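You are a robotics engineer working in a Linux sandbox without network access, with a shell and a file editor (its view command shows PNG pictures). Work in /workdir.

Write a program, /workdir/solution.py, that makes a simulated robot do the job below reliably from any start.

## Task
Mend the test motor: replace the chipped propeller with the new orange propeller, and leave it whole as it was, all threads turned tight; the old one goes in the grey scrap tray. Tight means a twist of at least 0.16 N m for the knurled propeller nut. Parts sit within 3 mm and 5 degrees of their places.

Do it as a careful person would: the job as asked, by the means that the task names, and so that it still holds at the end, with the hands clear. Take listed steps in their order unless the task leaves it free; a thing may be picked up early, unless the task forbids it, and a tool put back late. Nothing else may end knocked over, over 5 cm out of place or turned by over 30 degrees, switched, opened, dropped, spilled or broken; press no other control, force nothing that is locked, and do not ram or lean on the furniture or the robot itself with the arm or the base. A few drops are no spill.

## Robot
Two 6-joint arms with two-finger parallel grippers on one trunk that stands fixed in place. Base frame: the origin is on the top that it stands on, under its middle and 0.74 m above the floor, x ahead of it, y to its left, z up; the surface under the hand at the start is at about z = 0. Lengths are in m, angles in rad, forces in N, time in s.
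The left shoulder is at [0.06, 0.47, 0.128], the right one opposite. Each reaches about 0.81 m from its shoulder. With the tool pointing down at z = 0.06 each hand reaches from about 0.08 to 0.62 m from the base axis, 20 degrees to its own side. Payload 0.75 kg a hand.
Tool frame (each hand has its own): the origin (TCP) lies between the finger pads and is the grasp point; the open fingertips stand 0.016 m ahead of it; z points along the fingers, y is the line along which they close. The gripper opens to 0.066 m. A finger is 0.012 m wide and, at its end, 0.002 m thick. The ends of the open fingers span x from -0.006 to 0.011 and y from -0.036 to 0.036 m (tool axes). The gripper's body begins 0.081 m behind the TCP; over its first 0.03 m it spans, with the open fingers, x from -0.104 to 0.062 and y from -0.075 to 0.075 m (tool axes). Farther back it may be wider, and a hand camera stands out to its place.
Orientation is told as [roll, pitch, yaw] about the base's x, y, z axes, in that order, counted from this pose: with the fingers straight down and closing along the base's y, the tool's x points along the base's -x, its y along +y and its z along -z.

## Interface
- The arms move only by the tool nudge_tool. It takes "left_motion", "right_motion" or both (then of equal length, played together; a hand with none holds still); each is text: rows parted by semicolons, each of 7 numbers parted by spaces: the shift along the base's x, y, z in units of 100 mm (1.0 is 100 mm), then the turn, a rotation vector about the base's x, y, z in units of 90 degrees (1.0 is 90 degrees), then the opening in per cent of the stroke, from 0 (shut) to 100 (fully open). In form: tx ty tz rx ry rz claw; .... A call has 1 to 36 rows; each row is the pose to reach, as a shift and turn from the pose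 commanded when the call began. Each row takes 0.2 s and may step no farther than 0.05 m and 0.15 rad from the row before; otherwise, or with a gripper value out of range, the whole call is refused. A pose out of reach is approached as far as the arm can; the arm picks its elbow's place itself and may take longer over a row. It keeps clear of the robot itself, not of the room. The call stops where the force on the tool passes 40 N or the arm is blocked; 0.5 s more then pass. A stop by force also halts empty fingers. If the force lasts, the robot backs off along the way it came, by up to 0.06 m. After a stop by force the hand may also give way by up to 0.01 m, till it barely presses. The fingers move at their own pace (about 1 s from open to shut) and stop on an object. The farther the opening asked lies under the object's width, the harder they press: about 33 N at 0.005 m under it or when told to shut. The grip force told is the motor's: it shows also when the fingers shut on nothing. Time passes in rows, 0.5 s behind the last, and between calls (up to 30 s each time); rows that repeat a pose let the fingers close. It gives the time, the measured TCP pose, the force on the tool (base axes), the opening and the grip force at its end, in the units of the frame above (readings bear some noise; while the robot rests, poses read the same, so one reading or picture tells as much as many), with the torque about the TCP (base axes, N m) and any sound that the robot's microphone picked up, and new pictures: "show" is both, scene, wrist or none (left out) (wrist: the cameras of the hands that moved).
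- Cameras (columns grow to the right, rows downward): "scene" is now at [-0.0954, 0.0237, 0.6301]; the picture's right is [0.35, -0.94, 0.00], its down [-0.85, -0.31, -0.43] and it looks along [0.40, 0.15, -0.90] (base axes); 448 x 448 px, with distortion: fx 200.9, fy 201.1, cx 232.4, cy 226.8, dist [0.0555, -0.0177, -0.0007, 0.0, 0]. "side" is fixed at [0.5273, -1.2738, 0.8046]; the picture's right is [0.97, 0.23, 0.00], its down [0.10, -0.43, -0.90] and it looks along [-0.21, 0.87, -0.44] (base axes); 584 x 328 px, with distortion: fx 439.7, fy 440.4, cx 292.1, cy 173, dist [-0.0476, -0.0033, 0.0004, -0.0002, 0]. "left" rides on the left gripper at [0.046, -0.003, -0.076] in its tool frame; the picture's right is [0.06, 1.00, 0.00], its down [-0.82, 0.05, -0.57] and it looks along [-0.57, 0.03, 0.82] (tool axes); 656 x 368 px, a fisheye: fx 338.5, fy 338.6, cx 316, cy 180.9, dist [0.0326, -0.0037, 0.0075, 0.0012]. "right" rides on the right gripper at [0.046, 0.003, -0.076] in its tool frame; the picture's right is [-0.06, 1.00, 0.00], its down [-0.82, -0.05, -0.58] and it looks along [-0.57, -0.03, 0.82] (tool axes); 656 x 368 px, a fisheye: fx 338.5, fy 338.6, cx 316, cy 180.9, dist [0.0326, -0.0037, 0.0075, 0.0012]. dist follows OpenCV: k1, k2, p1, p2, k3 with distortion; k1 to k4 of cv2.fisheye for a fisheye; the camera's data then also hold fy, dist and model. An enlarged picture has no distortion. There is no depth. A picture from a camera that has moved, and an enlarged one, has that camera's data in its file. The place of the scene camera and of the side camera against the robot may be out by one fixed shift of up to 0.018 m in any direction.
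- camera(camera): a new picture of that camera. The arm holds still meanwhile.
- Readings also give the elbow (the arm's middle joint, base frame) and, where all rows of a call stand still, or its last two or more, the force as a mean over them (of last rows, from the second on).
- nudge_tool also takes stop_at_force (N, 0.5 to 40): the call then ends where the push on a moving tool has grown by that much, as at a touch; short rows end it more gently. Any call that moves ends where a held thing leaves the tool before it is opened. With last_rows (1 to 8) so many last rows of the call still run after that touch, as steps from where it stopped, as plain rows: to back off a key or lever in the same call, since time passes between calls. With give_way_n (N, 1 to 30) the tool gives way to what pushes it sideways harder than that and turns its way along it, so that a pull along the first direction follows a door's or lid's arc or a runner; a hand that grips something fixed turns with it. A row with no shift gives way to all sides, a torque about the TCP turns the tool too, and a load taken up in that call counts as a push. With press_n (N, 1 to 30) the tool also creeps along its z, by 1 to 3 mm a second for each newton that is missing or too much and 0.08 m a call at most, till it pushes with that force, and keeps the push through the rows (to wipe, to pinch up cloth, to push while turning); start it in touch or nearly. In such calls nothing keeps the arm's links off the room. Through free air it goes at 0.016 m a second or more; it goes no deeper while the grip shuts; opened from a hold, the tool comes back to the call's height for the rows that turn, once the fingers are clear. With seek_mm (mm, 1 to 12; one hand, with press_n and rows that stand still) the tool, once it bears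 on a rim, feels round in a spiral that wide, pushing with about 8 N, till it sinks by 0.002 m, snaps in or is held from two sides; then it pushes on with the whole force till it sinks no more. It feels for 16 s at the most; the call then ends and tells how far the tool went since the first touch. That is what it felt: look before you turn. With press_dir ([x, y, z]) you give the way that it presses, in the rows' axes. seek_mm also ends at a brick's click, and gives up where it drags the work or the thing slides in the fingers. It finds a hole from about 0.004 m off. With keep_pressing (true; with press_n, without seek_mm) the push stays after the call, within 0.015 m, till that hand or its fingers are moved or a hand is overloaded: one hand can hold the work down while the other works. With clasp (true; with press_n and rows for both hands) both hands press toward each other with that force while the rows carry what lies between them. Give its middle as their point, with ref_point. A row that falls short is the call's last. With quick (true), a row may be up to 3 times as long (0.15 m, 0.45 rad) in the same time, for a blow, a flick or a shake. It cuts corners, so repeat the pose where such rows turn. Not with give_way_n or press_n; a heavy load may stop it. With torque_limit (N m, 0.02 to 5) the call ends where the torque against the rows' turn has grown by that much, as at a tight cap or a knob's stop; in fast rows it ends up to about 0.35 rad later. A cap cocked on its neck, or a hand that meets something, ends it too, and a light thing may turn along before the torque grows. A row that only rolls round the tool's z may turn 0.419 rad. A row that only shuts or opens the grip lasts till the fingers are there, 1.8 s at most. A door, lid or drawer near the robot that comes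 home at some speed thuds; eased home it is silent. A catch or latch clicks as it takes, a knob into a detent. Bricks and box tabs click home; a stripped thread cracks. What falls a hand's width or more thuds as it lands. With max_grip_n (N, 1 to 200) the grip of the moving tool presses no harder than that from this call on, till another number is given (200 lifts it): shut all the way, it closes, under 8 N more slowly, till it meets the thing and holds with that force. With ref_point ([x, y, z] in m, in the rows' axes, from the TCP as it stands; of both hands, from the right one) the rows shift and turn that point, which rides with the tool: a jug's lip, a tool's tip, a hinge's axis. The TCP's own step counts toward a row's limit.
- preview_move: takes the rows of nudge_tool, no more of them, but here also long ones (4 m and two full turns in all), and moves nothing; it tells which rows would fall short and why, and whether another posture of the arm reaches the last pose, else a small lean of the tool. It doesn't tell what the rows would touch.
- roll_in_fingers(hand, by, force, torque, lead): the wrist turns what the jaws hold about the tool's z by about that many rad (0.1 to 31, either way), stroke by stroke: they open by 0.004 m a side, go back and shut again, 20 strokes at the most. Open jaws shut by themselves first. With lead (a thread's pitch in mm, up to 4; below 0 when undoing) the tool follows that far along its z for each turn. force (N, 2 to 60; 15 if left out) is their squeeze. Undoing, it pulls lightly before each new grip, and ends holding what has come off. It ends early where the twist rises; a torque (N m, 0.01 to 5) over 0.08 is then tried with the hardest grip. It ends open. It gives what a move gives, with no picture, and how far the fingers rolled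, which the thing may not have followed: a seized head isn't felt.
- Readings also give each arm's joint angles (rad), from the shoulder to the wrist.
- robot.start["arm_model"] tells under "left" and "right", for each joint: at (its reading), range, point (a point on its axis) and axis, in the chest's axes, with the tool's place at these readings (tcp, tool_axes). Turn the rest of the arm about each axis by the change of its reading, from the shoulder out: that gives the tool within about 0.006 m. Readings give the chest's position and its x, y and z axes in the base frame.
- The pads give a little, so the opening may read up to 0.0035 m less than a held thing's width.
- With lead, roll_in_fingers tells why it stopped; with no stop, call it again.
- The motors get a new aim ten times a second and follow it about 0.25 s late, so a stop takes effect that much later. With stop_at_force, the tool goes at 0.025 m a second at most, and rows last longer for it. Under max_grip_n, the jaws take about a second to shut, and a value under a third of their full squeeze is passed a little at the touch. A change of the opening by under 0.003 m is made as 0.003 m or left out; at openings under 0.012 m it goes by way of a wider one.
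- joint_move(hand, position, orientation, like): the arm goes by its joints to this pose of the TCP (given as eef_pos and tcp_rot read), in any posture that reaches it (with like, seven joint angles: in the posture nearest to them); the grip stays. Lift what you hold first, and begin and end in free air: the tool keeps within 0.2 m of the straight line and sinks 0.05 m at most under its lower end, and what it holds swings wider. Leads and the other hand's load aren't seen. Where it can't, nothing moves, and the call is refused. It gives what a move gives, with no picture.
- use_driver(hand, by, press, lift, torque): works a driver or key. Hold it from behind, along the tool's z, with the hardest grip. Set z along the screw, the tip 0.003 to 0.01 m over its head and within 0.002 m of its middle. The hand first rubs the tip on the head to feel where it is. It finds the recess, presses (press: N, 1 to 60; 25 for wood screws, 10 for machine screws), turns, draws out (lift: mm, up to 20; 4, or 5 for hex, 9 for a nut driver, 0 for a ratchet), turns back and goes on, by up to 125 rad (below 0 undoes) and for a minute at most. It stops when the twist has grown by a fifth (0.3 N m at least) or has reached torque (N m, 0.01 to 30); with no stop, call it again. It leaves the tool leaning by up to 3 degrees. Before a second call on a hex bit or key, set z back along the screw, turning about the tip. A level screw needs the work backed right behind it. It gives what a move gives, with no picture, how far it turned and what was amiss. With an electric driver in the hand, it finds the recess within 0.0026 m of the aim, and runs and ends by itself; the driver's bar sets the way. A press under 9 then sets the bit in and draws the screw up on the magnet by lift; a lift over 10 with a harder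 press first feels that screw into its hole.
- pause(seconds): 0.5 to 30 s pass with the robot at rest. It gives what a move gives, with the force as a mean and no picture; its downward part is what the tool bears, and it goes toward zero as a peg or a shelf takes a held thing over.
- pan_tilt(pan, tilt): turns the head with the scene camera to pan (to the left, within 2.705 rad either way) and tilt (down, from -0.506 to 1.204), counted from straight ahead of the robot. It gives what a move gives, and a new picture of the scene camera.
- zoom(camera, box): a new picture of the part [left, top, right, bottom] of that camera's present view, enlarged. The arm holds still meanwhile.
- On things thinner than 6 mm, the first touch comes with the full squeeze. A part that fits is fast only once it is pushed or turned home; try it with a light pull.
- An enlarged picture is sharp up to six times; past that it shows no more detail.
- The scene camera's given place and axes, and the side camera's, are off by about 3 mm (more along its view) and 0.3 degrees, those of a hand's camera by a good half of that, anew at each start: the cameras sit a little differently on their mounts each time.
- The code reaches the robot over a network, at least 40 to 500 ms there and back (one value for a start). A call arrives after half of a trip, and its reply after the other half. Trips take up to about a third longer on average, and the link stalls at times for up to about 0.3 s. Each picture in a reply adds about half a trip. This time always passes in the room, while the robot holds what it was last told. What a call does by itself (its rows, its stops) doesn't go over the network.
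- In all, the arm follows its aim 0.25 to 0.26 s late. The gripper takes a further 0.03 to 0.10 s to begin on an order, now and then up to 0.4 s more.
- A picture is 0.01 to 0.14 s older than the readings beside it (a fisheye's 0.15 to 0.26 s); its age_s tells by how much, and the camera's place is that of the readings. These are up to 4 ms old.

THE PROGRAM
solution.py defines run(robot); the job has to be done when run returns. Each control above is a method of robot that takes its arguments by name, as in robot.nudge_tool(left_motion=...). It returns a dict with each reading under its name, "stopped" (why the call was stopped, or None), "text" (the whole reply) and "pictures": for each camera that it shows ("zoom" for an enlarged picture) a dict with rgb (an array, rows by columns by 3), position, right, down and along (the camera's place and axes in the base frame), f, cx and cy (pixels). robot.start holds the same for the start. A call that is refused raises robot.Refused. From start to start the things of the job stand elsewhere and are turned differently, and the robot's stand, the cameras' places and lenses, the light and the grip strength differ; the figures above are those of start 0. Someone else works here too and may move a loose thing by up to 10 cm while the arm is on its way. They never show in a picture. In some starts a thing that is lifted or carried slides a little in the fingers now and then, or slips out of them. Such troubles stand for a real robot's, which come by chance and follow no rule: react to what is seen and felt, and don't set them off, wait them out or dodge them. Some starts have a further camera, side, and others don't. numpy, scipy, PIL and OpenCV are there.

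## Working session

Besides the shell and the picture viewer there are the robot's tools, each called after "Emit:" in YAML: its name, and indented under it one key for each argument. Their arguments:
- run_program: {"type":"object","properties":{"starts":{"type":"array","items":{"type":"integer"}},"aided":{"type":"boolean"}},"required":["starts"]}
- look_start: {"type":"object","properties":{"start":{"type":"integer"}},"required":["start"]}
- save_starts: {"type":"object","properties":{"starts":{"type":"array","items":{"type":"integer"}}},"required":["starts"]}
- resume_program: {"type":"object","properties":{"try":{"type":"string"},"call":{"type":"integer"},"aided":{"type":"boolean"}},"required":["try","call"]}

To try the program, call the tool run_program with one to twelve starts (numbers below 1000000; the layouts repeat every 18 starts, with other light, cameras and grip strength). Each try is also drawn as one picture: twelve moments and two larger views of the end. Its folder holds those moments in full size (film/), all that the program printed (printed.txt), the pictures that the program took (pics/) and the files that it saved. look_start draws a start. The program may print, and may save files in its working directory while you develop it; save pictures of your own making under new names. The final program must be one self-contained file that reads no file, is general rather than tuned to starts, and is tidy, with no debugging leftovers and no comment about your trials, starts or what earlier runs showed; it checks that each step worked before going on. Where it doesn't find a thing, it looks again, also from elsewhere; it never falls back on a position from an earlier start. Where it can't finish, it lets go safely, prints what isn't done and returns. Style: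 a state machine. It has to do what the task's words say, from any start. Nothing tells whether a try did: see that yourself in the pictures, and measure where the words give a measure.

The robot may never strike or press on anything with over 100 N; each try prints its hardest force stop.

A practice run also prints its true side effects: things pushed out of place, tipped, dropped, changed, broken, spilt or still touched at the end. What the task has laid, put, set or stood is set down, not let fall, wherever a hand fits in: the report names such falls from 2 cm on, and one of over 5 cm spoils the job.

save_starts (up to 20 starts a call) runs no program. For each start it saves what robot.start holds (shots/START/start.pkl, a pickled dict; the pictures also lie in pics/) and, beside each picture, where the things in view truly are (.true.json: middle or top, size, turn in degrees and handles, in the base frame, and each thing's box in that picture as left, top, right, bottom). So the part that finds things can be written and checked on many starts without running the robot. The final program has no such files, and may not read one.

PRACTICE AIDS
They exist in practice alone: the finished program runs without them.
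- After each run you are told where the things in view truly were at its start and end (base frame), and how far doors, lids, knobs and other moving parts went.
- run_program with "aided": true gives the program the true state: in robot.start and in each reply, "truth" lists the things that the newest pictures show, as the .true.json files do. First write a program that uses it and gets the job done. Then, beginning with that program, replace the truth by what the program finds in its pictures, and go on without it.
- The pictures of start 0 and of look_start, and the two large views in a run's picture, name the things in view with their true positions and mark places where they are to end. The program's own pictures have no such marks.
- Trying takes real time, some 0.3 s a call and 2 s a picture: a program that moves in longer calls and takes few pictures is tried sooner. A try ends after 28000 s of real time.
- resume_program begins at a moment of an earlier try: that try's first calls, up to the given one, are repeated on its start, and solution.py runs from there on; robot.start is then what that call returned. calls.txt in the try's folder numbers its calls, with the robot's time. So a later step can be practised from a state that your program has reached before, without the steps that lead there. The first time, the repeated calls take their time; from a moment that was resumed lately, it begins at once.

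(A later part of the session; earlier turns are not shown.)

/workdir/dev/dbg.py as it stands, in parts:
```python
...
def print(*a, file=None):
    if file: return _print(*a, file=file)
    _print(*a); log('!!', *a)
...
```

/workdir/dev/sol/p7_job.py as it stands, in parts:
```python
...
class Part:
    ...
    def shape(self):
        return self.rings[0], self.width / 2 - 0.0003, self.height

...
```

```bash
cd /workdir; head -3 runs/085_start2003/calls.txt | cut -c1-300; awk '{print}' runs/085_start2003/calls.txt | cut -c1-110 | sed -n 335,470p; ls runs/085_start2003/pics | grep png | tr '\n' ' '; ls runs/085_start2003/film
```

```text
1 1.4 s pause
2 5.2 s nudge_tool
3 6.0 s joint_move
335 407.6 s nudge_tool
336 408.4 s nudge_tool
337 409.2 s nudge_tool
338 410.1 s nudge_tool
339 410.9 s nudge_tool
340 411.7 s nudge_tool
341 412.5 s nudge_tool
342 413.3 s nudge_tool
343 414.1 s nudge_tool
344 414.9 s nudge_tool
345 415.7 s nudge_tool
346 416.5 s nudge_tool
347 417.3 s nudge_tool
348 418.1 s nudge_tool
349 419.5 s nudge_tool
350 420.7 s nudge_tool
351 422.9 s nudge_tool
352 424.0 s pause
353 424.1 s camera
354 424.5 s zoom
355 426.5 s nudge_tool
356 431.6 s nudge_tool
357 436.7 s nudge_tool
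358 438.1 s nudge_tool
359 439.1 s nudge_tool
360 440.2 s pause
361 440.3 s camera
362 442.3 s nudge_tool
363 444.5 s nudge_tool
364 445.6 s pause
365 445.8 s camera
366 446.1 s zoom
367 447.0 s nudge_tool
368 447.8 s nudge_tool
369 448.6 s nudge_tool
370 450.6 s nudge_tool
371 452.7 s nudge_tool
372 454.3 s nudge_tool
373 459.3 s nudge_tool
374 464.1 s nudge_tool
375 465.2 s pause
376 466.0 s joint_move
377 467.6 s nudge_tool
378 469.0 s nudge_tool
379 471.4 s nudge_tool
380 472.6 s nudge_tool
381 473.8 s pause
382 473.9 s camera
383 474.4 s zoom
384 475.7 s nudge_tool
385 480.0 s nudge_tool
386 480.1 s zoom
387 481.3 s zoom
388 481.5 s zoom
389 481.7 s zoom
390 482.7 s nudge_tool
391 482.8 s zoom
392 492.4 s nudge_tool
393 493.9 s nudge_tool
394 495.0 s pause
395 495.1 s camera
396 495.5 s zoom
397 496.4 s nudge_tool
398 497.2 s nudge_tool
399 498.0 s nudge_tool
400 498.8 s nudge_tool
401 499.7 s nudge_tool
402 500.5 s nudge_tool
403 501.3 s nudge_tool
404 502.1 s nudge_tool
405 502.9 s nudge_tool
406 504.8 s nudge_tool
407 505.6 s nudge_tool
408 506.6 s nudge_tool
409 507.4 s nudge_tool
410 508.2 s nudge_tool
411 509.0 s nudge_tool
412 509.8 s nudge_tool
413 510.6 s nudge_tool
414 511.4 s nudge_tool
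415 512.2 s nudge_tool
416 513.5 s nudge_tool
417 518.5 s nudge_tool
418 521.5 s nudge_tool
419 522.9 s nudge_tool
420 524.0 s pause
421 524.1 s camera
422 525.7 s nudge_tool
423 526.8 s pause
424 527.0 s camera
425 527.4 s zoom
426 528.4 s nudge_tool
427 529.3 s nudge_tool
428 530.1 s nudge_tool
429 530.9 s nudge_tool
430 531.7 s nudge_tool
431 532.5 s nudge_tool
432 533.7 s nudge_tool
433 536.5 s nudge_tool
434 542.7 s nudge_tool
435 546.3 s nudge_tool
436 547.3 s nudge_tool
437 548.4 s pause
438 548.5 s camera
439 549.1 s zoom
440 551.1 s nudge_tool
441 552.5 s nudge_tool
442 553.7 s nudge_tool
443 554.8 s pause
444 554.9 s camera
445 555.2 s zoom
446 556.3 s nudge_tool
447 560.6 s nudge_tool
448 560.7 s zoom
449 570.9 s nudge_tool
450 571.9 s nudge_tool
451 573.0 s pause
452 573.1 s camera
453 573.7 s zoom
454 576.1 s nudge_tool
455 581.0 s nudge_tool
456 581.1 s zoom
457 586.9 s nudge_tool
458 587.0 s zoom
459 593.1 s nudge_tool
460 593.2 s zoom
461 599.0 s nudge_tool
462 599.1 s zoom
463 610.1 s nudge_tool
464 611.5 s nudge_tool
465 612.6 s nudge_tool
466 613.7 s pause
467 613.8 s camera
468 614.4 s zoom
469 617.0 s nudge_tool
470 621.3 s nudge_tool
000_left.png 000_right.png 000_scene.png 000_side.png 007_scene.png 008_zoom.png 012_left.png 017_left.png 018_left.png 047_left.png 051_left.png 068_left.png 069_zoom.png 075_left.png 076_zoom.png 085_left.png 086_zoom.png 1002_left.png 1003_zoom.png 1006_zoom.png 1011_left.png 1012_zoom.png 1016_zoom.png 101_left.png 1022_left.png 1023_zoom.png 1027_zoom.png 102_zoom.png 1032_left.png 1033_zoom.png 1037_zoom.png 1039_zoom.png 1041_zoom.png 1043_zoom.png 1046_left.png 1051_left.png 1052_zoom.png 1059_left.png 1060_zoom.png 1065_left.png 1069_left.png 1073_left.png 1074_zoom.png 1078_zoom.png 1080_zoom.png 1082_zoom.png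 1084_zoom.png 1086_zoom.png 1088_zoom.png 1090_zoom.png 1095_left.png 1096_zoom.png 1104_left.png 1105_zoom.png 1108_zoom.png 1112_left.png 1113_zoom.png 1116_zoom.png 1118_zoom.png 1120_zoom.png 1122_zoom.png 1124_zoom.png 1126_zoom.png 112_left.png 1131_left.png 1132_zoom.png 1137_left.png 113_zoom.png 1141_left.png 1142_zoom.png 1148_left.png 1153_left.png 1154_zoom.png 1158_left.png 1163_left.png 1164_zoom.png 1170_left.png 1171_zoom.png 1175_zoom.png 1177_zoom.png 1179_zoom.png 1181_zoom.png 1183_zoom.png 1185_zoom.png 1187_zoom.png 1193_left.png 1194_zoom.png 1197_zoom.png 1202_left.png 1203_zoom.png 1207_left.png 1208_zoom.png 1215_left.png 1216_zoom.png 1219_zoom.png 1224_left.png 1225_zoom.png 1229_left.png 122_left.png 1230_zoom.png 123_zoom.png 131_left.png 132_zoom.png 143_left.png 144_zoom.png 152_left.png 153_zoom.png 170_left.png 171_zoom.png 186_left.png 189_left.png 190_zoom.png 202_left.png 203_zoom.png 232_left.png 235_left.png 236_zoom.png 252_left.png 253_zoom.png 281_zoom.png 286_left.png 287_zoom.png 290_left.png 291_zoom.png 337_left.png 343_left.png 348_left.png 349_zoom.png 360_left.png 361_zoom.png 362_zoom.png 367_left.png 368_zoom.png 393_left.png 394_zoom.png 401_left.png 405_left.png 406_zoom.png 424_left.png 425_zoom.png 428_zoom.png 429_zoom.png 430_zoom.png 431_zoom.png 433_zoom.png 437_left.png 438_zoom.png 465_left.png 468_left.png 469_zoom.png 482_left.png 483_zoom.png 489_left.png 490_zoom.png 493_zoom.png 497_left.png 498_zoom.png 502_zoom.png 504_zoom.png 506_zoom.png 508_zoom.png 514_left.png 515_zoom.png 520_left.png 521_zoom.png 525_zoom.png 527_zoom.png 531_left.png 536_left.png 537_zoom.png 541_left.png 547_left.png 548_zoom.png 552_left.png 556_left.png 557_zoom.png 562_left.png 563_zoom.png 566_zoom.png 569_zoom.png 571_zoom.png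 573_zoom.png 575_zoom.png 577_zoom.png 582_left.png 583_zoom.png 588_zoom.png 593_left.png 594_zoom.png 597_zoom.png 601_left.png 602_zoom.png 605_zoom.png 608_zoom.png 610_zoom.png 615_left.png 616_zoom.png 620_zoom.png 622_zoom.png 625_zoom.png 628_left.png 632_left.png 633_zoom.png 637_left.png 642_left.png 643_zoom.png 648_zoom.png 650_zoom.png 652_zoom.png 654_zoom.png 659_left.png 660_zoom.png 665_zoom.png 667_zoom.png 669_zoom.png 674_left.png 675_zoom.png 678_zoom.png 682_left.png 683_zoom.png 694_left.png 698_left.png 699_zoom.png 714_left.png 717_left.png 718_zoom.png 729_left.png 733_left.png 734_zoom.png 747_left.png 750_left.png 751_zoom.png 762_left.png 766_left.png 767_zoom.png 779_left.png 782_left.png 783_zoom.png 796_left.png 800_left.png 801_zoom.png 806_zoom.png 810_left.png 817_left.png 818_zoom.png 823_left.png 824_zoom.png 827_zoom.png 832_left.png 833_zoom.png 836_zoom.png 838_zoom.png 843_left.png 844_zoom.png 848_zoom.png 850_zoom.png 852_zoom.png 854_zoom.png 859_left.png 864_left.png 865_zoom.png 869_left.png 874_left.png 875_zoom.png 881_left.png 887_left.png 888_zoom.png 892_zoom.png 894_zoom.png 896_zoom.png 898_zoom.png 900_zoom.png 902_zoom.png 904_zoom.png 909_left.png 910_zoom.png 913_zoom.png 918_left.png 919_zoom.png 922_zoom.png 926_left.png 927_zoom.png 934_left.png 935_zoom.png 939_zoom.png 941_zoom.png 943_zoom.png 945_zoom.png 947_zoom.png 951_left.png 955_left.png 956_zoom.png 961_left.png 962_zoom.png 967_left.png 972_left.png 973_zoom.png 980_left.png 981_zoom.png 984_zoom.png 986_zoom.png 988_zoom.png 991_zoom.png 993_zoom.png 995_zoom.png 997_zoom.png 00_0s.png
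01_46s.png
02_109s.png
03_181s.png
04_293s.png
05_447s.png
06_682s.png
07_850s.png
08_1048s.png
09_1299s.png
10_1698s.png
11_2069s.png
```

```bash
cd /workdir; cat > /tmp/mont.py <<'P'
import sys,glob,os,cv2,numpy as np
d,lo,hi=sys.argv[1],int(sys.argv[2]),int(sys.argv[3])
kind=sys.argv[4] if len(sys.argv)>4 else ''
fs=[f for f in glob.glob(f'/workdir/runs/{d}/pics/*{kind}.png') if lo<=int(os.path.basename(f).split('_')[0])<=hi]
fs.sort(key=lambda f:int(os.path.basename(f).split('_')[0]))
W,H,C=380,270,5
ims=[]
for f in fs:
    im=cv2.imread(f); s=min(W/im.shape[1],H/im.shape[0]); im=cv2.resize(im,None,fx=s,fy=s,interpolation=cv2.INTER_AREA)
    c=np.zeros((H,W,3),np.uint8); c[:im.shape[0],:im.shape[1]]=im[:H,:W]
    cv2.putText(c,os.path.basename(f)[:-4],(3,16),0,0.6,(0,255,255),2); ims.append(c)
while len(ims)%C: ims.append(np.zeros((H,W,3),np.uint8))
cv2.imwrite('/tmp/mont.png',np.vstack([np.hstack(ims[i:i+C]) for i in range(0,len(ims),C)]))
print(len(fs))
P
python3 /tmp/mont.py 085_start2003 424 563
```

```text
40
```

View /tmp/mont.png

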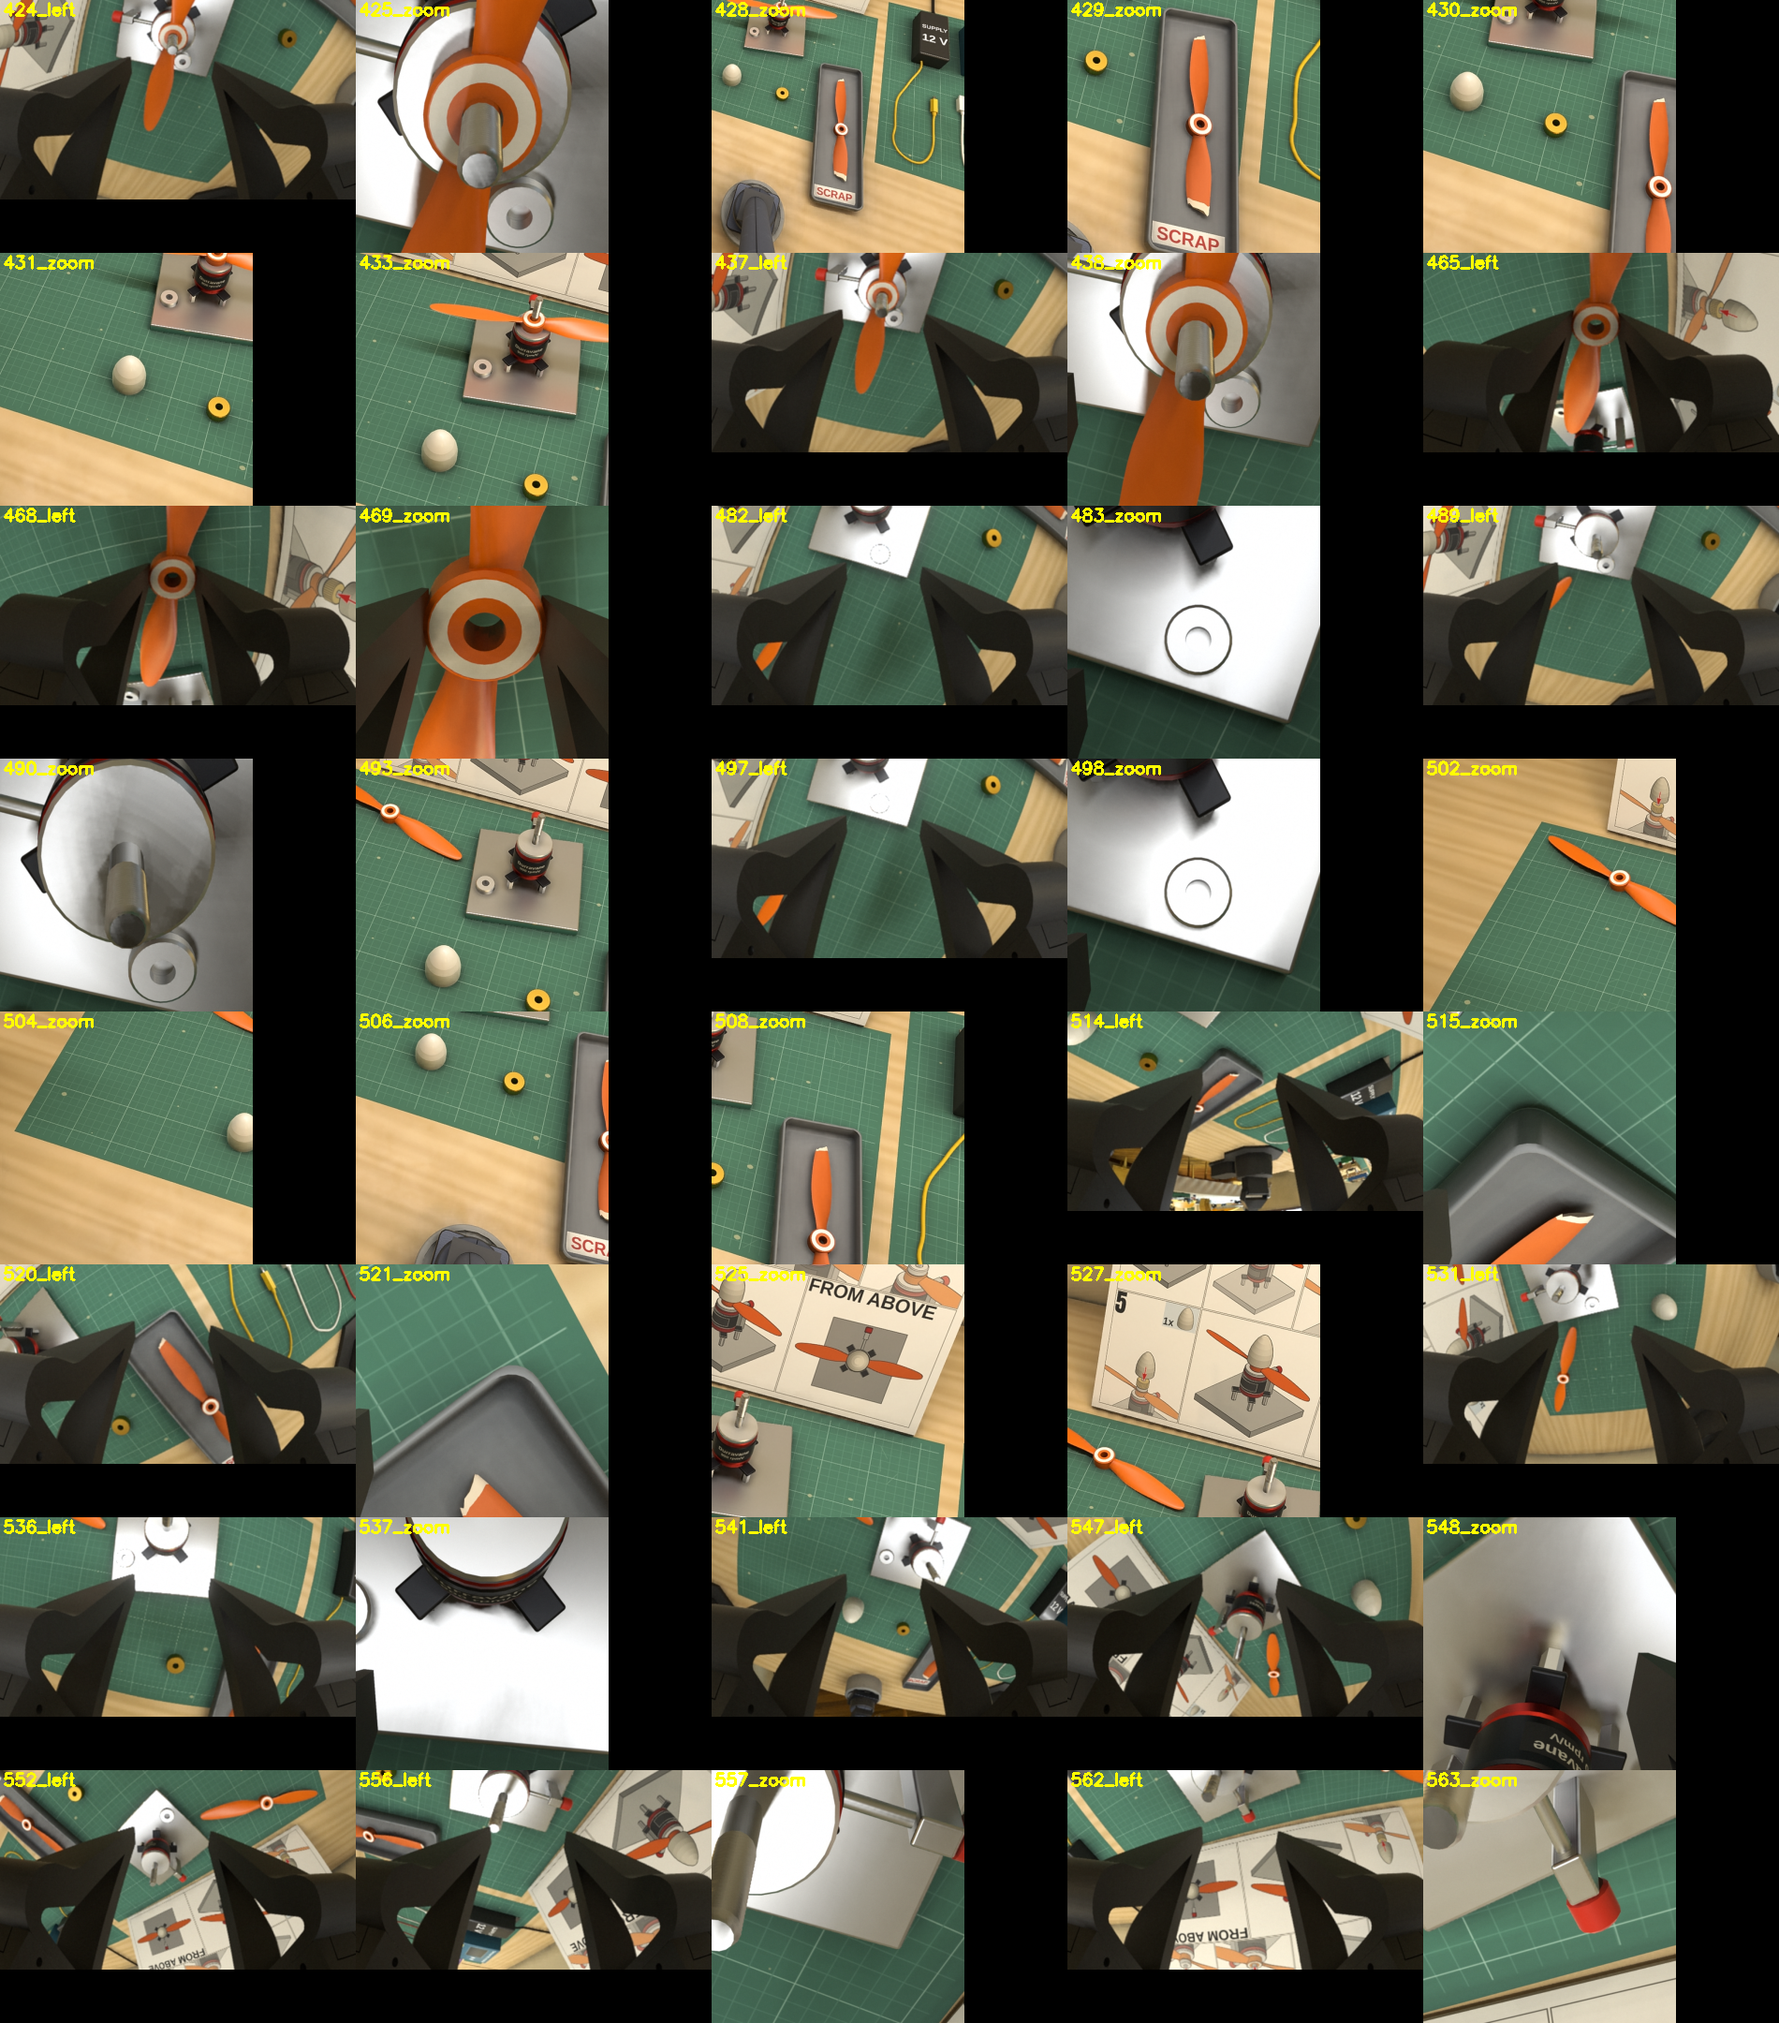

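```bash
cd /workdir/dev; sed -n 92,150p final_v5.py; grep -n "^def \|^class " final_v5.py; sed -n '/^def edge_/,/^def find_spinner/p' final_v5.py | head -220
```

```text
# ---------------------------------------------------------------- cameras

class View:
    """A picture with its lens and the camera's pose; gains balance its colours, and what was white stays so."""

    def __init__(self, picture, gains=(1.0, 1.0, 1.0)):
        raw = np.float32(picture["rgb"])
        self.rgb = np.minimum(raw * np.float32(gains), 255 * min(gains)).round().astype(np.uint8)
        self.size = np.array(self.rgb.shape[1::-1])
        self.place = np.array(picture["position"], float)
        u, _, vt = np.linalg.svd(np.column_stack([picture[k] for k in ("right", "down", "along")]))
        self.axes = u @ vt
        self.focal = np.array([picture["f"], picture.get("fy", picture["f"])], float)
        self.centre = np.array([picture["cx"], picture["cy"]], float)
        self.model = picture.get("model")
        self.dist = picture.get("dist")
        self.tone = 50 * np.log(raw + 12)

    def pixels(self, points):
        """Pixels of points given in the camera's axes."""
        x, y, z = np.moveaxis(points, -1, 0)
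        if self.model == "fisheye":
            r = np.hypot(x, y) + 1e-12
            t = np.arctan2(r, z)
            gain = t * np.polyval([*self.dist[3::-1], 1], t * t) / r
            u, v = x * gain, y * gain
        else:
            u, v = x / np.maximum(z, 1e-4), y / np.maximum(z, 1e-4)
            if self.model:
                k1, k2, p1, p2, k3 = self.dist
                r2 = np.minimum(u * u + v * v, 3.0)
                gain = np.polyval([k3, k2, k1, 1], r2)
                u, v = (u * gain + 2 * p1 * u * v + p2 * (r2 + 2 * u * u),
                        v * gain + 2 * p2 * u * v + p1 * (r2 + 2 * v * v))
        return np.stack([u, v], -1) * self.focal + self.centre

    def project(self, points):
        return self.pixels((np.asarray(points, float) - self.place) @ self.axes)

    def rays(self, pixels):
        """Unit directions of pixels, found by walking along the lens model."""
        slopes = np.zeros_like(pixels, float)
        for _ in range(30):
            rays = np.column_stack([slopes, np.ones(len(slopes))])
            slopes += (pixels - self.pixels(rays)) / self.focal
        return unit(rays) @ self.axes.T

    def shows(self, pixels, margin=0):
        return np.all((pixels >= margin) & (pixels <= self.size - 1 - margin), axis=-1)

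    def along_ray(self, points, z):
        """The points at height z that look the same as the given ones."""
        rays = points - self.place
        return self.place + rays * (z - self.place[2]) / rays[..., 2:]

    def outline(self, points, tangents):
        """Pixels and unit normals of points on a curve."""
        pixels = self.project(points)
21:class Trouble(Exception):
27:def turn_by(vector):
31:def turn_of(matrix):
35:def tool_axes(yaw, pitch=0.0):
40:def yaw_of(axes):
44:def pitch_of(axes):
48:def heading(yaw):
52:def unit(vectors):
56:def bearing(vector):
60:def nearest(angle, to=0.0, period=2 * math.pi):
64:def at(place, z):
68:def apart(a, b):
72:def box_gap(points, place, yaw, box):
80:def robust_fit(residuals, scale, prior, start=None):
95:class View:
155:def sample(image, pixels, border=cv2.BORDER_REPLICATE):
160:class Plan:
182:def is_green(rgb):
193:def colour_gains(rgb):
203:def grid_lines(view):
211:def grid_patches(view, lines, on_mat, cells):
228:def on_table(view, change, rays):
234:def move_view(view, change):
238:def match_line_spacing(view, lines, on_mat):
263:def match_line_places(view, lines, on_mat):
281:def match_coarse_lines(view, lines, on_mat):
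294:def register(view, on_mat):
313:def peak_offset(before, peak, after):
317:def fit_edges(view, model, prior, reaches, rising=False):
340:def polyline(corners, counts):
349:def rectangle(centre, yaw, half_length, half_width):
355:def circles(centre, radii, count=72):
361:def edge_field(view, plan):
369:def mean_over(layer, cell, points, weights=1.0):
377:def votes(field, cell, points, tangents):
394:def orangeness(rgb):
399:def redness(rgb):
404:def greyness(rgb):
409:def tint_round(view, bore, radius):
415:def is_black(rgb):
419:def finger_offset(view, place, axes):
431:def find_rectangle(view, guess, span, halves, yaws, cell, solid=False):
461:def find_plate(view, guess, span, yaw=None):
470:def find_lock(view, stand, yaw):
478:def blade_points(yaw, radii):
482:def blade_direction(view, hub):
500:def propeller_candidates(view, guess, span, count=5):
518:def ring_votes(view, radii, guess, span, cell):
524:def find_ring(view, radii, guess, span, slack=0.0, cell=0.00025):
535:def ring_on_shaft(view, radii, axis, heights):
543:def ring_tilt(view, radii, middle, hinge):
556:def ring_edges(bore, radius, height):
566:def middle_height(shape, tilt):
571:def tipped_edges(view, shape, place, yaw, tilt):
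581:def find_tipped(view, shape, guess, span, slack, cell):
606:def countersink(view, middle, bore):
617:def spinner_outline(view, top):
626:def find_spinner(view, guess, span, slack=0.0):
640:def likeness(before, after, place, half):
659:class Arm:
925:class Eyes:
1068:def hand_points(width):
1081:def standing_off(place, axes):
1086:def pinching(underside, axes):
1092:class Part:
1162:class State(Enum):
1179:class Job:
2034:def run(robot):
def edge_field(view, plan):
    """Edge directions from above, as vectors of the doubled angle whose length levels off at one."""
    image = cv2.GaussianBlur(plan.draw(view.tone), (0, 0), 1.3)
    gx, gy = (cv2.Sobel(image, cv2.CV_32F, j, i, scale=1.3 / 8) for i, j in ((1, 0), (0, 1)))
    strength = ((gx * gx + gy * gy).sum(2) + 4) / (plan.seen + np.float32(1e-9))
    return (gx * gx - gy * gy).sum(2) / strength, (2 * gx * gy).sum(2) / strength


def mean_over(layer, cell, points, weights=1.0):
    """For each place of a plan, the weighted mean of a layer over points laid round that place."""
    half = int(np.abs(points[:, :2]).max() / cell) + 3
    kernel = np.zeros((2 * half + 1,) * 2, np.float32)
    np.add.at(kernel, tuple((np.round(points[:, :2] / cell).astype(int) + half).T), weights / len(points))
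    return cv2.filter2D(np.float32(layer), -1, cv2.GaussianBlur(kernel, (0, 0), 0.6), borderType=cv2.BORDER_CONSTANT)


def votes(field, cell, points, tangents):
    """For each place of a plan, how well an outline round it follows the edges (up to one)."""
    x, y = tangents[:, 0], tangents[:, 1]
    return mean_over(field[0], cell, points, y * y - x * x) + mean_over(field[1], cell, points, -2 * x * y)


# ---------------------------------------------------------------- finding things

PLATE_HALF, PLATE_TOP = 0.0635, 0.012
BLADE_HEIGHT, SHAFT_TIP, TIP_RADIUS = 0.083, 0.122, 0.00295
TRAY_HALVES, TRAY_RIM, TRAY_FLOOR = (0.134, 0.0415), 0.022, 0.004
SPINNER_SHAPE = np.array([[0, 19.9], [8, 19.6], [16, 19.3], [22, 17.3], [28, 15.2], [33, 13.9], [38, 11.5],
                          [42, 8.8], [45, 6.0], [47, 3.2], [48, 0]]) / 1000
BLADE_SHAPE = np.array([[20, 6.6], [40, 10.5], [55, 11.5], [70, 11.1], [90, 9.2], [105, 6.5]]) / 1000
FINGER_SHAPE = np.array([[11.4, 43.6, 0.6], [8.9, 33, 17.4], [-1.3, 33, 17.4], [-6.3, 33, -12.1]]) / 1000


def orangeness(rgb):
    r, g, b = cv2.split(cv2.GaussianBlur(rgb.astype(np.float32), (0, 0), 0.7) + 4)
    return np.clip((r / g - 1.42) / 0.2, 0, 1) * (g > 1.1 * b) * (r > 60)


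def redness(rgb):
    r, g, b = cv2.split(cv2.GaussianBlur(rgb.astype(np.float32), (0, 0), 0.7) + 4)
    return ((r > 2 * g) & (g < 1.25 * b) & (r > 60)).astype(np.float32)


def greyness(rgb):
    r, g, b = cv2.split(cv2.GaussianBlur(rgb.astype(np.float32), (0, 0), 1.0) + 4)
    return ((r > 0.85 * g) & (r < 1.55 * b)).astype(np.float32)


def tint_round(view, bore, radius):
    """Green over red and blue over green on the face round a bore."""
    r, g, b = np.median(sample(view.rgb, view.project(circles(bore, [radius])[0])[None])[0], 0) + 4.0
    return np.array([g / r, b / g])


def is_black(rgb):
    return (cv2.GaussianBlur(rgb, (0, 0), 1.0).max(2) < 85) & ~is_green(rgb)


def finger_offset(view, place, axes):
    """Where the open fingers show, in the tool's axes, against where they should; and how well they fit."""
    def model(x):
        sides = []
        for side in (1, -1):
            points, tangents = polyline(FINGER_SHAPE * [1, side, 1], (25, 25, 35))
            sides.append(view.outline(place + (points + x) @ axes.T, -side * tangents @ axes.T))
        return tuple(np.vstack(part) for part in zip(*sides))

    return fit_edges(view, model, [0.003] * 3, (12, 6, 3, 2), rising=True)


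def find_rectangle(view, guess, span, halves, yaws, cell, solid=False):
    """The best level, grey rectangle near a guess: its middle, its yaw and the share of its edges that shows.

    Of a solid one, the lower edges that face the camera count as well.
    """
    def edges(middle, yaw):
        points, tangents = rectangle(middle, yaw, *halves)
        facing = (np.cross(tangents, UP) * (view.place - points)).sum(1) > 0.15 * view.place[2]
        lower = facing & solid
        return np.vstack([points, points[lower] * [1, 1, 0]]), np.vstack([tangents, tangents[lower]])

    plan = Plan(view, guess, span + math.hypot(*halves) + 0.02, cell)
    field, grey, found = edge_field(view, plan), plan.draw(greyness(view.rgb)), []
    for yaw in yaws:
        inside = np.vstack([rectangle(np.zeros(3), yaw, halves[0] - k, halves[1] - k)[0] for k in (0.008, 0.02)])
        points, tangents = edges(guess, yaw)
        score = votes(field, cell, view.along_ray(points, guess[2]) - guess, tangents)
        score = score + 0.3 * mean_over(grey, cell, inside)
        found.append((*plan.best(np.where(plan.distance(guess) <= span, score, -1)), yaw))
    middle, _, yaw = max(found, key=lambda entry: entry[1])
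    points, tangents = edges(middle, yaw)

    def model(x):
        turn = turn_by(x[2] * UP).T
        return view.outline((points - middle) @ turn + middle + at(x, 0), tangents @ turn)

    x, share = fit_edges(view, model, [0.005, 0.005, 0.05], (5, 3, 2))
    return middle + at(x, 0), yaw + x[2], share


def find_plate(view, guess, span, yaw=None):
    """The middle and yaw of the stand's plate, and the share of its edges that shows."""
    halves, guess = (PLATE_HALF, PLATE_HALF), at(guess, PLATE_TOP)
    if yaw is None:
        guess, yaw, _ = find_rectangle(view, guess, span, halves, np.radians(np.arange(0, 90, 4)), 0.002, True)
        span = 0.02
    return find_rectangle(view, guess, span, halves, yaw + np.radians(np.arange(-6, 7, 1.5)), 0.001, True)


def find_lock(view, stand, yaw):
    """The side of the stand on which the red knob of the motor's lock shows; both sides, if it doesn't show."""
    sides = yaw + np.array([-1, 1]) * math.pi / 2
    knobs = [circles(at(stand + 0.057 * heading(side), 0.057), [0.002, 0.005])[0] for side in sides]
    red = sample(redness(view.rgb), view.project(knobs)).mean(1)
    return sides[red >= red.max() - 0.05]


def blade_points(yaw, radii):
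    return np.outer(np.r_[radii, -np.asarray(radii)], heading(yaw))


def blade_direction(view, hub):
    """The yaw of the blades round a hub, and how fully orange they show along it.

    What is black may be a finger in front of a blade, so it counts neither for nor against.
    """
    def mean_at(layer, points, yaws):
        pixels = view.project(hub + points @ Rotation.from_rotvec(-np.outer(yaws, UP)).as_matrix())
        return (sample(layer, pixels) * view.shows(pixels)).mean(1)

    orange, yaws = orangeness(view.rgb), np.radians(np.arange(0, 180, 1.0))
    fullness = mean_at(orange, blade_points(0, np.arange(0.035, 0.09, 0.002)), yaws)
    yaws = yaws[fullness.argmax()] + np.radians(np.arange(-18, 18, 0.2))
    blade = np.array([[r, k * np.interp(r, *BLADE_SHAPE.T), 0]
                      for r in np.arange(0.024, 0.1, 0.003) for k in np.linspace(-0.97, 0.97, 25)])
    evidence = orange - (1 - orange) * ~is_black(view.rgb)
    return yaws[mean_at(evidence, np.vstack([blade, -blade]), yaws).argmax()], float(fullness.max())


def propeller_candidates(view, guess, span, count=5):
    """Middles of the long orange things on the table, the likeliest first."""
    plan = Plan(view, guess, span + 0.15, 0.002)
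    orange, score = plan.draw(orangeness(view.rgb)) * plan.seen, -1
    for yaw in np.radians(np.arange(0, 180, 3)):
        blades = blade_points(yaw, np.arange(0.02, 0.112, 0.002))
        beside = heading(yaw + math.pi / 2) * 0.02
        beyond = np.tile(blade_points(yaw, np.arange(0.12, 0.14, 0.002)), (5, 1))
        around = np.vstack([blades + beside, blades - beside, beyond])
        score = np.maximum(score, mean_over(orange, plan.cell, blades) - mean_over(orange, plan.cell, around))
    score = np.where(plan.distance(guess) <= span, score, -1)
    for _ in range(count):
        place, best = plan.best(score)
        if best > 0.3:
            yield place
        score[plan.distance(place) < 0.06] = -1


def ring_votes(view, radii, guess, span, cell):
    plan = Plan(view, guess, span + max(radii) + 5 * cell, cell)
    score = votes(edge_field(view, plan), cell, *circles(np.zeros(3), radii, 360))
    return plan.best(np.where(plan.distance(guess) <= span, score, -1))


def find_ring(view, radii, guess, span, slack=0.0, cell=0.00025):
    """The middle of a level ring near a guess whose height is known within slack, and how well it fits."""
    heights = guess[2] + 0.002 * np.arange(-round(slack / 0.002), round(slack / 0.002) + 1)
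    middle, score = max((ring_votes(view, radii, view.along_ray(guess, z), span, cell) for z in heights),
                        key=lambda entry: entry[1])
    reach = max(2, round(0.0005 * view.focal[0] / np.linalg.norm(middle - view.place)))
    x, _ = fit_edges(view, lambda x: view.outline(*circles(middle + x, radii)),
                     [0.003, 0.003, max(slack, 1e-5)], (reach + 1, reach))
    return middle + x, score


def ring_on_shaft(view, radii, axis, heights):
    """The height at which a ring sits on the shaft, and how well it fits."""
    middle, score = max((ring_votes(view, radii, at(axis, z), 0.0003, 0.00025) for z in heights),
                        key=lambda entry: entry[1])
    x, _ = fit_edges(view, lambda x: view.outline(*circles(middle + x, radii)), [0.0002, 0.0002, 0.002], (4, 3))
    return middle[2] + x[2], score


def ring_tilt(view, radii, middle, hinge):
    """The middle of a ring that may be tilted about a hinge, and that tilt."""
    points, tangents = circles(np.zeros(3), radii)

    def model(x):
        turn = turn_by(x[3] * hinge).T
        return view.outline(middle + x[:3] + points @ turn, tangents @ turn)

    x, _ = fit_edges(view, model, [0.003, 0.003, 0.003, 0.2], (8, 5, 3))
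    return middle + x[:3], x[3]


@cache
def ring_edges(bore, radius, height):
    """The edges of a thick ring seen from over its x axis: points, tangents, and which lie inside its outline."""
    top, hole, under = (circles(UP * z / 2, [r], 60) for z, r in ((height, radius), (height, bore), (-height, radius)))
    sides = [polyline(np.array([[0, y, -height / 2], [0, y, height / 2]]), [round(10 * height / radius)])
             for y in (-radius, radius)]
    near = top[0][:, 0] > 0
    points, tangents = (np.vstack(each) for each in zip(top, hole, (under[0][near], under[1][near]), *sides))
    return points, tangents, np.r_[near, np.ones(60), np.zeros(len(points) - 120)]


def middle_height(shape, tilt):
    """How high the middle of a ring (bore, radius, height) is over its lowest point."""
    return shape[1] * abs(math.sin(tilt)) + shape[2] / 2 * abs(math.cos(tilt))


def tipped_edges(view, shape, place, yaw, tilt):
    """Points and tangents on a ring whose axis is tilted toward a yaw, and how much each counts."""
    middle, axis = place + middle_height(shape, tilt) * UP, math.sin(tilt) * heading(yaw) + math.cos(tilt) * UP
    sight, (points, tangents, inside) = unit(view.place - middle), ring_edges(*shape)
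    axis = math.copysign(1, axis @ sight) * axis
    side = unit(np.cross(axis, sight))
    frame = np.array([np.cross(side, axis), side, axis])
    return middle + points @ frame, tangents @ frame, np.where(inside, axis @ sight, 1)
```

```bash
cd /workdir; python3 /tmp/mont.py 085_start2003 615 830; cat runs/085_start2003/pics/483_zoom.json; ls dev; cat dev/dbg.py
```

```text
53
{"position": [0.3499, 0.111, 0.2354], "right": [-0.8872, -0.4578, 0.0572], "down": [-0.4433, 0.8804, 0.1689], "along": [-0.1277, 0.1245, -0.9839], "f": 1573.8, "cx": 363.7, "cy": 785.9, "age_s": 0.228}005_start0.npy
005_start4.npy
018_start0.views.pkl
a10.py
a11.py
a2.py
a3.py
a4.py
a5.py
a6.py
a7.py
a8.py
a9.py
b1.py
b2.py
b3.py
b4.py
b5.py
b6.py
b7.py
b8.py
base.py
build.sh
cam.py
dbg.py
e1.py
e10.py
e11.py
e12.py
e13.py
e14.py
e15.py
e16.py
e17.py
e18.py
e19.py
e2.py
e20.py
e21.py
e22.py
e23.py
e24.py
e25.py
e26.py
e3.py
e4.py
e5.py
e6.py
e7.py
e8.py
e9.py
ed.py
edges.py
f_creep.py
f_drop.py
f_end.py
f_flip.py
f_joint.py
f_loop.py
f_stop.py
f_wdrop.py
final_v1.py
final_v2.py
final_v3.py
final_v4.py
final_v5.py
grid.py
hand.py
hand2.py
jobl.py
lp.sh
mc_a.txt
mc_b.txt
mont.py
new.py
off.py
ring.py
rings.pkl
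sh.sh
show.py
sink.pkl
sinks.sh
sol
sol.py
sol_bak1
sol_bak2
sol_bak3
sol_bak4
sol_bak5
sol_bak6
sol_bak7
sol_bak8
sol_bak9
st.sh
t1.py
t2.py
t3.py
t4.py
t5.py
t6.py
t_a.py
t_blade.py
t_blade2.py
t_blk.py
t_cast.py
t_cast2.py
t_coarse.py
t_col.py
t_creep.py
t_crook.py
t_cs.py
t_gain.py
t_h.py
t_h2.py
t_knob.py
t_knob2.py
t_knob3.py
t_leaf.py
t_like.py
t_lock.py
t_map.py
t_mc.py
t_mc2.py
t_mount.py
t_mount2.py
t_mount3.py
t_mv.py
t_p.py
t_r1.py
t_r2.py
t_r3.py
t_reg.py
t_rim0.py
t_rim1.py
t_ring.py
t_s2.py
t_same.py
t_shaft.py
t_sink.py
t_tip.py
t_tip2.py
t_tip3.py
t_tip4.py
t_ts.py
t_w2.py
t_wa.py
t_wall.py
t_width.py
tmp_603.png
tmp_m.png


# ================= development wrapper
import pickle, traceback, os
np.set_printoptions(precision=1, suppress=True, linewidth=200)
RESUME = None
TINT = [0, 0]
FAULT = None
def log(*a):
    with open('log.txt', 'a') as f: print(*a, file=f)
_print = print
def print(*a, file=None):
    if file: return _print(*a, file=file)
    _print(*a); log('!!', *a)
class Proxy:
    def __init__(s, robot):
        s._r = robot; s.start = robot.start; s.Refused = robot.Refused; s.t = robot.start.get('time_s', 0); s.truth = {}; s.n = 0
    def __getattr__(s, k):
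        f = getattr(s._r, k)
        def g(**kw):
            r = f(**kw); s.t = r.get('time_s', s.t); s.n += 1
            for o in r.get('truth') or []: s.truth[o['name']] = dict(o, t=s.t)
            for l in r.get('text', '').split('\n'):
                if 'sound' in l.lower() or 'heard' in l.lower(): log('      SOUND', s.t, l, {k: v for k, v in r.items() if 'hear' in k or 'sound' in k})
            if any('out of reach' in x for x in r): log('      SHORT', s.t, k, [v for x, v in r.items() if 'out of reach' in x])
            if r.get('stopped'): log('      STOP', s.t, k, r['stopped'])
            return r
        return g
def mm(x): return np.round(np.asarray(x, float) * 1000, 1)
def wrap(owner, name, after):
    f = owner[name] if isinstance(owner, dict) else getattr(owner, name)
    def g(*a, **k):
        r = f(*a, **k)
        try: after(r, *a, **k)
        except Exception: traceback.print_exc()
        return r
    if isinstance(owner, dict): owner[name] = g
    else: setattr(owner, name, g)
def run(robot):
    P = Proxy(robot); G = globals(); G = Job.work.__globals__
    def say(*a): log('   ', *a)
    wrap(Eyes, 'look', lambda r, e: say('look', P.t, e.fixed, mm(e.arm.place_error), np.degrees(turn_of(e.arm.axes_error)), 'tcp', mm(e.arm.place)))
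    wrap(G, 'blade_direction', lambda r, *a: say('blades', round(math.degrees(r[0]), 1), round(r[1], 2)))
    wrap(G, 'find_rectangle', lambda r, v, g, sp, h, *a: h is TRAY_HALVES and say('trayshare', round(r[2], 2)))
    wrap(G, 'tint_round', lambda r, *a: TINT.__setitem__(slice(None), r))
    wrap(G, 'countersink', lambda r, *a: say('sink', round(r, 1)))
    def swung(r, j, tips, *a):
        if isinstance(tips, Part): tips = a[0]
        P.camera(camera='scene'); o = P.truth.get('thick washer' if j.washer.upside_down else 'knurled propeller nut'); say('swing', P.t, 'tips', mm(j.arm.place + j.arm.axes @ PINCH), 'aim', mm(tips), 'pitch', round(math.degrees(pitch_of(j.arm.axes))), 'F', j.arm.force, 'NU', o and (o['t'], mm(o['centre']), o['tilt']))
    wrap(Job, 'swing', swung); wrap(Job, 'tip_down', swung); wrap(Job, 'tipping_spot', lambda r, *a: say('tipspot', mm(r[0]), round(math.degrees(r[1]))))
    wrap(G, 'find_lock', lambda r, *a: say('lock', np.degrees(r)))
    wrap(G, 'likeness', lambda r, *a: say('likeness', round(r, 2)))
    _rest = Arm.come_to_rest
    def come_to_rest(a):
        p, st = a.read_place, a.still; _rest(a)
        if not st and np.abs(a.read_place - p).max() > 0.0004: say('creep', mm(a.read_place - p))
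    Arm.come_to_rest = come_to_rest
    import zlib
    def pose(v):
        with open('poses.txt', 'a') as f: f.write(f'{zlib.crc32(np.ascontiguousarray(v.rgb).tobytes())} {P.t} ' + ' '.join(f'{x:.6f}' for x in np.r_[v.place, v.axes.ravel()]) + '\n')
    for nm in ('look', 'close_up', 'overview'): wrap(Eyes, nm, lambda r, *a, **k: pose(r))
    wrap(G, 'ring_tilt', lambda r, v, rad, m, *a: say('tilt', mm(r[0] - m), round(math.degrees(r[1]), 1)))
    wrap(G, 'ring_on_shaft', lambda r, *a: say('onshaft', mm(r[0]), round(r[1], 2)))
    wrap(G, 'find_ring', lambda r, v, rad, g, *a, **k: len(rad) == 1 and say('tip', mm(r[0][:2]), 'd', mm(r[0] - g)[:2], round(r[1], 2)))
    wrap(Arm, 'press', lambda r, a, *b, **k: say('press', P.t, r, 'tcp', mm(a.place), 'F', a.force, mm(a.width)))
    wrap(G, 'find_plate', lambda r, *a: say('plate', mm(r[0][:2]), round(math.degrees(r[1]), 1), round(r[2], 2)))
    wrap(Part, 'find', lambda r, p, v, g, *a, **k: (k.get('cell') != 0.0006 and a[-1] != 0.0007) and say('find', p.name, mm(r[0]), 'd', mm(r[0] - g), round(r[1], 2)))
    wrap(Part, 'recognise', lambda r, p, v, g, *a, **k: say('recog', p.name, round(r, 2), 'tint %.2f %.2f' % tuple(TINT)))
    wrap(Part, 'lie', lambda r, p, v, g, *a, **k: k.get("cell") != 0.0007 and r[0].tilt and say('lie', p.name, mm(r[0].place), round(math.degrees(r[0].yaw)), round(math.degrees(r[0].tilt)), round(r[1], 2)))
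    wrap(Job, 'approach', lambda r, j, p, *a, **k: say('approach', mm(p.place), np.degrees(r)))
    wrap(Job, 'likely_places', lambda r, *a: say('likely', [mm(x) for x in r]))
    wrap(Job, 'see_tray', lambda r, j, *a: say('tray', mm(j.tray[0]), round(math.degrees(j.tray[1]), 1)))
    wrap(Job, 'check_hold', lambda r, j: say('hold', r, mm(j.hold), round(math.degrees(j.hold_skew), 1)))
    wrap(Job, 'choose_stance', lambda r, j: say('stance', np.degrees(j.stance), 'mount', mm(j.eyes.mount - j.eyes.told_mount), round(j.eyes.mount_fit, 2), 'mat', mm(j.eyes.mat).ravel()))
    wrap(Arm, 'slide', lambda r, a, p, *b, **k: say('slide', P.t, r, mm(p - a.place), 'z', mm(a.place[2]), 'F', a.force))
    wrap(Arm, 'settle', lambda r, a, p, *b, **k: say('settle', P.t, mm(p - a.place)))
    wrap(Arm, 'grip', lambda r, a, g, *b: say('grip', P.t, mm(g), mm(a.width), 'tcp', mm(a.place), 'F', a.force))
    wrap(Arm, 'roll', lambda r, a, to, **k: say('roll', P.t, round(to, 2), round(a.joints[ROLL], 3), 'T', a.twist, 'tcp', mm(a.place), 'F', a.force, mm(a.width)))
    if RESUME:
        job = pickle.load(open(RESUME, 'rb')) if False else None
        job = Job.__new__(Job); job.__dict__ = unpack(pickle.load(open(RESUME, 'rb')), P)
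    else:
        job = Job(P)
    try:
        if FAULT: exec(FAULT, dict(G, job=job, P=P, say=say, mm=mm))
    except SystemExit: return
    step = job.next_step; count = [0]
    def next_step():
        st, part = step(); count[0] += 1
        names = ('stand', 'nut', 'washer', 'spinner', 'propeller')
        log(f'== {count[0]} t={P.t} {st.name} {part.name if part else ""}', ' '.join(f"[{n.split()[0][:5]}{n.split()[-1][:3]} {mm(o['centre'])} {o['yaw']:.0f} {o['tilt']:.0f}]" for n, o in P.truth.items() if any(k in n for k in names) and 'centre' in o))
        pickle.dump(pack(job), open(f'state{count[0]}.pkl', 'wb'))
        return st, part
    job.next_step = next_step
    try: job.work()
    except SystemExit: pass
def pack(job):
    parts = [k for k, v in job.__dict__.items() if isinstance(v, Part) and k not in ('held', 'lost')]
    def p(v):
        if isinstance(v, Part): return ('PART', [k for k in parts if getattr(job, k) is v][0])
        if isinstance(v, (Arm, Eyes, View, Plan)): return ('OBJ', type(v).__name__, {k: p(x) for k, x in v.__dict__.items() if k not in ('robot', 'arm', 'tone')})
        if isinstance(v, list): return [p(x) for x in v]
        return v
    return {k: p(v) for k, v in job.__dict__.items() if k not in ('robot', 'visits', 'troubles') and k not in parts and not callable(v)}, {k: getattr(job, k).__dict__ for k in parts}
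def unpack(data, robot):
    d, ps = data; parts = {}
    for k, v in ps.items(): parts[k] = Part.__new__(Part); parts[k].__dict__ = dict(v, tilt=v.get('tilt', 0.0))
    def u(v):
        if isinstance(v, tuple) and len(v) and isinstance(v[0], str) and v[0] == 'PART': return parts[v[1]]
        if isinstance(v, tuple) and len(v) and isinstance(v[0], str) and v[0] == 'OBJ':
            c = dict(Arm=Arm, Eyes=Eyes, View=View, Plan=Plan)[v[1]]; o = c.__new__(c); o.__dict__ = {k: u(x) for k, x in v[2].items()}
            if c is View: o.tone = 50 * np.log(o.rgb.astype(np.float32) + 12)
            return o
        if isinstance(v, list): return [u(x) for x in v]
        return v
    d = {k: u(v) for k, v in d.items()}; d.update(parts, robot=robot, visits=Counter(), troubles=(Trouble, getattr(robot, 'Refused', Trouble), ValueError, cv2.error))
    d.setdefault('dropped', False); d.setdefault('home', None); d.setdefault('lock_sides', [d['blade_yaw'] - math.pi / 2] if d['blade_yaw'] else None); d.setdefault('tip_missed', False); d['arm'].__dict__.setdefault('least_width', -1.0); d.pop('nut_upside_down', False)
    d['arm'].robot = d['eyes'].robot = robot; d['eyes'].arm = d['arm']
    return d
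```

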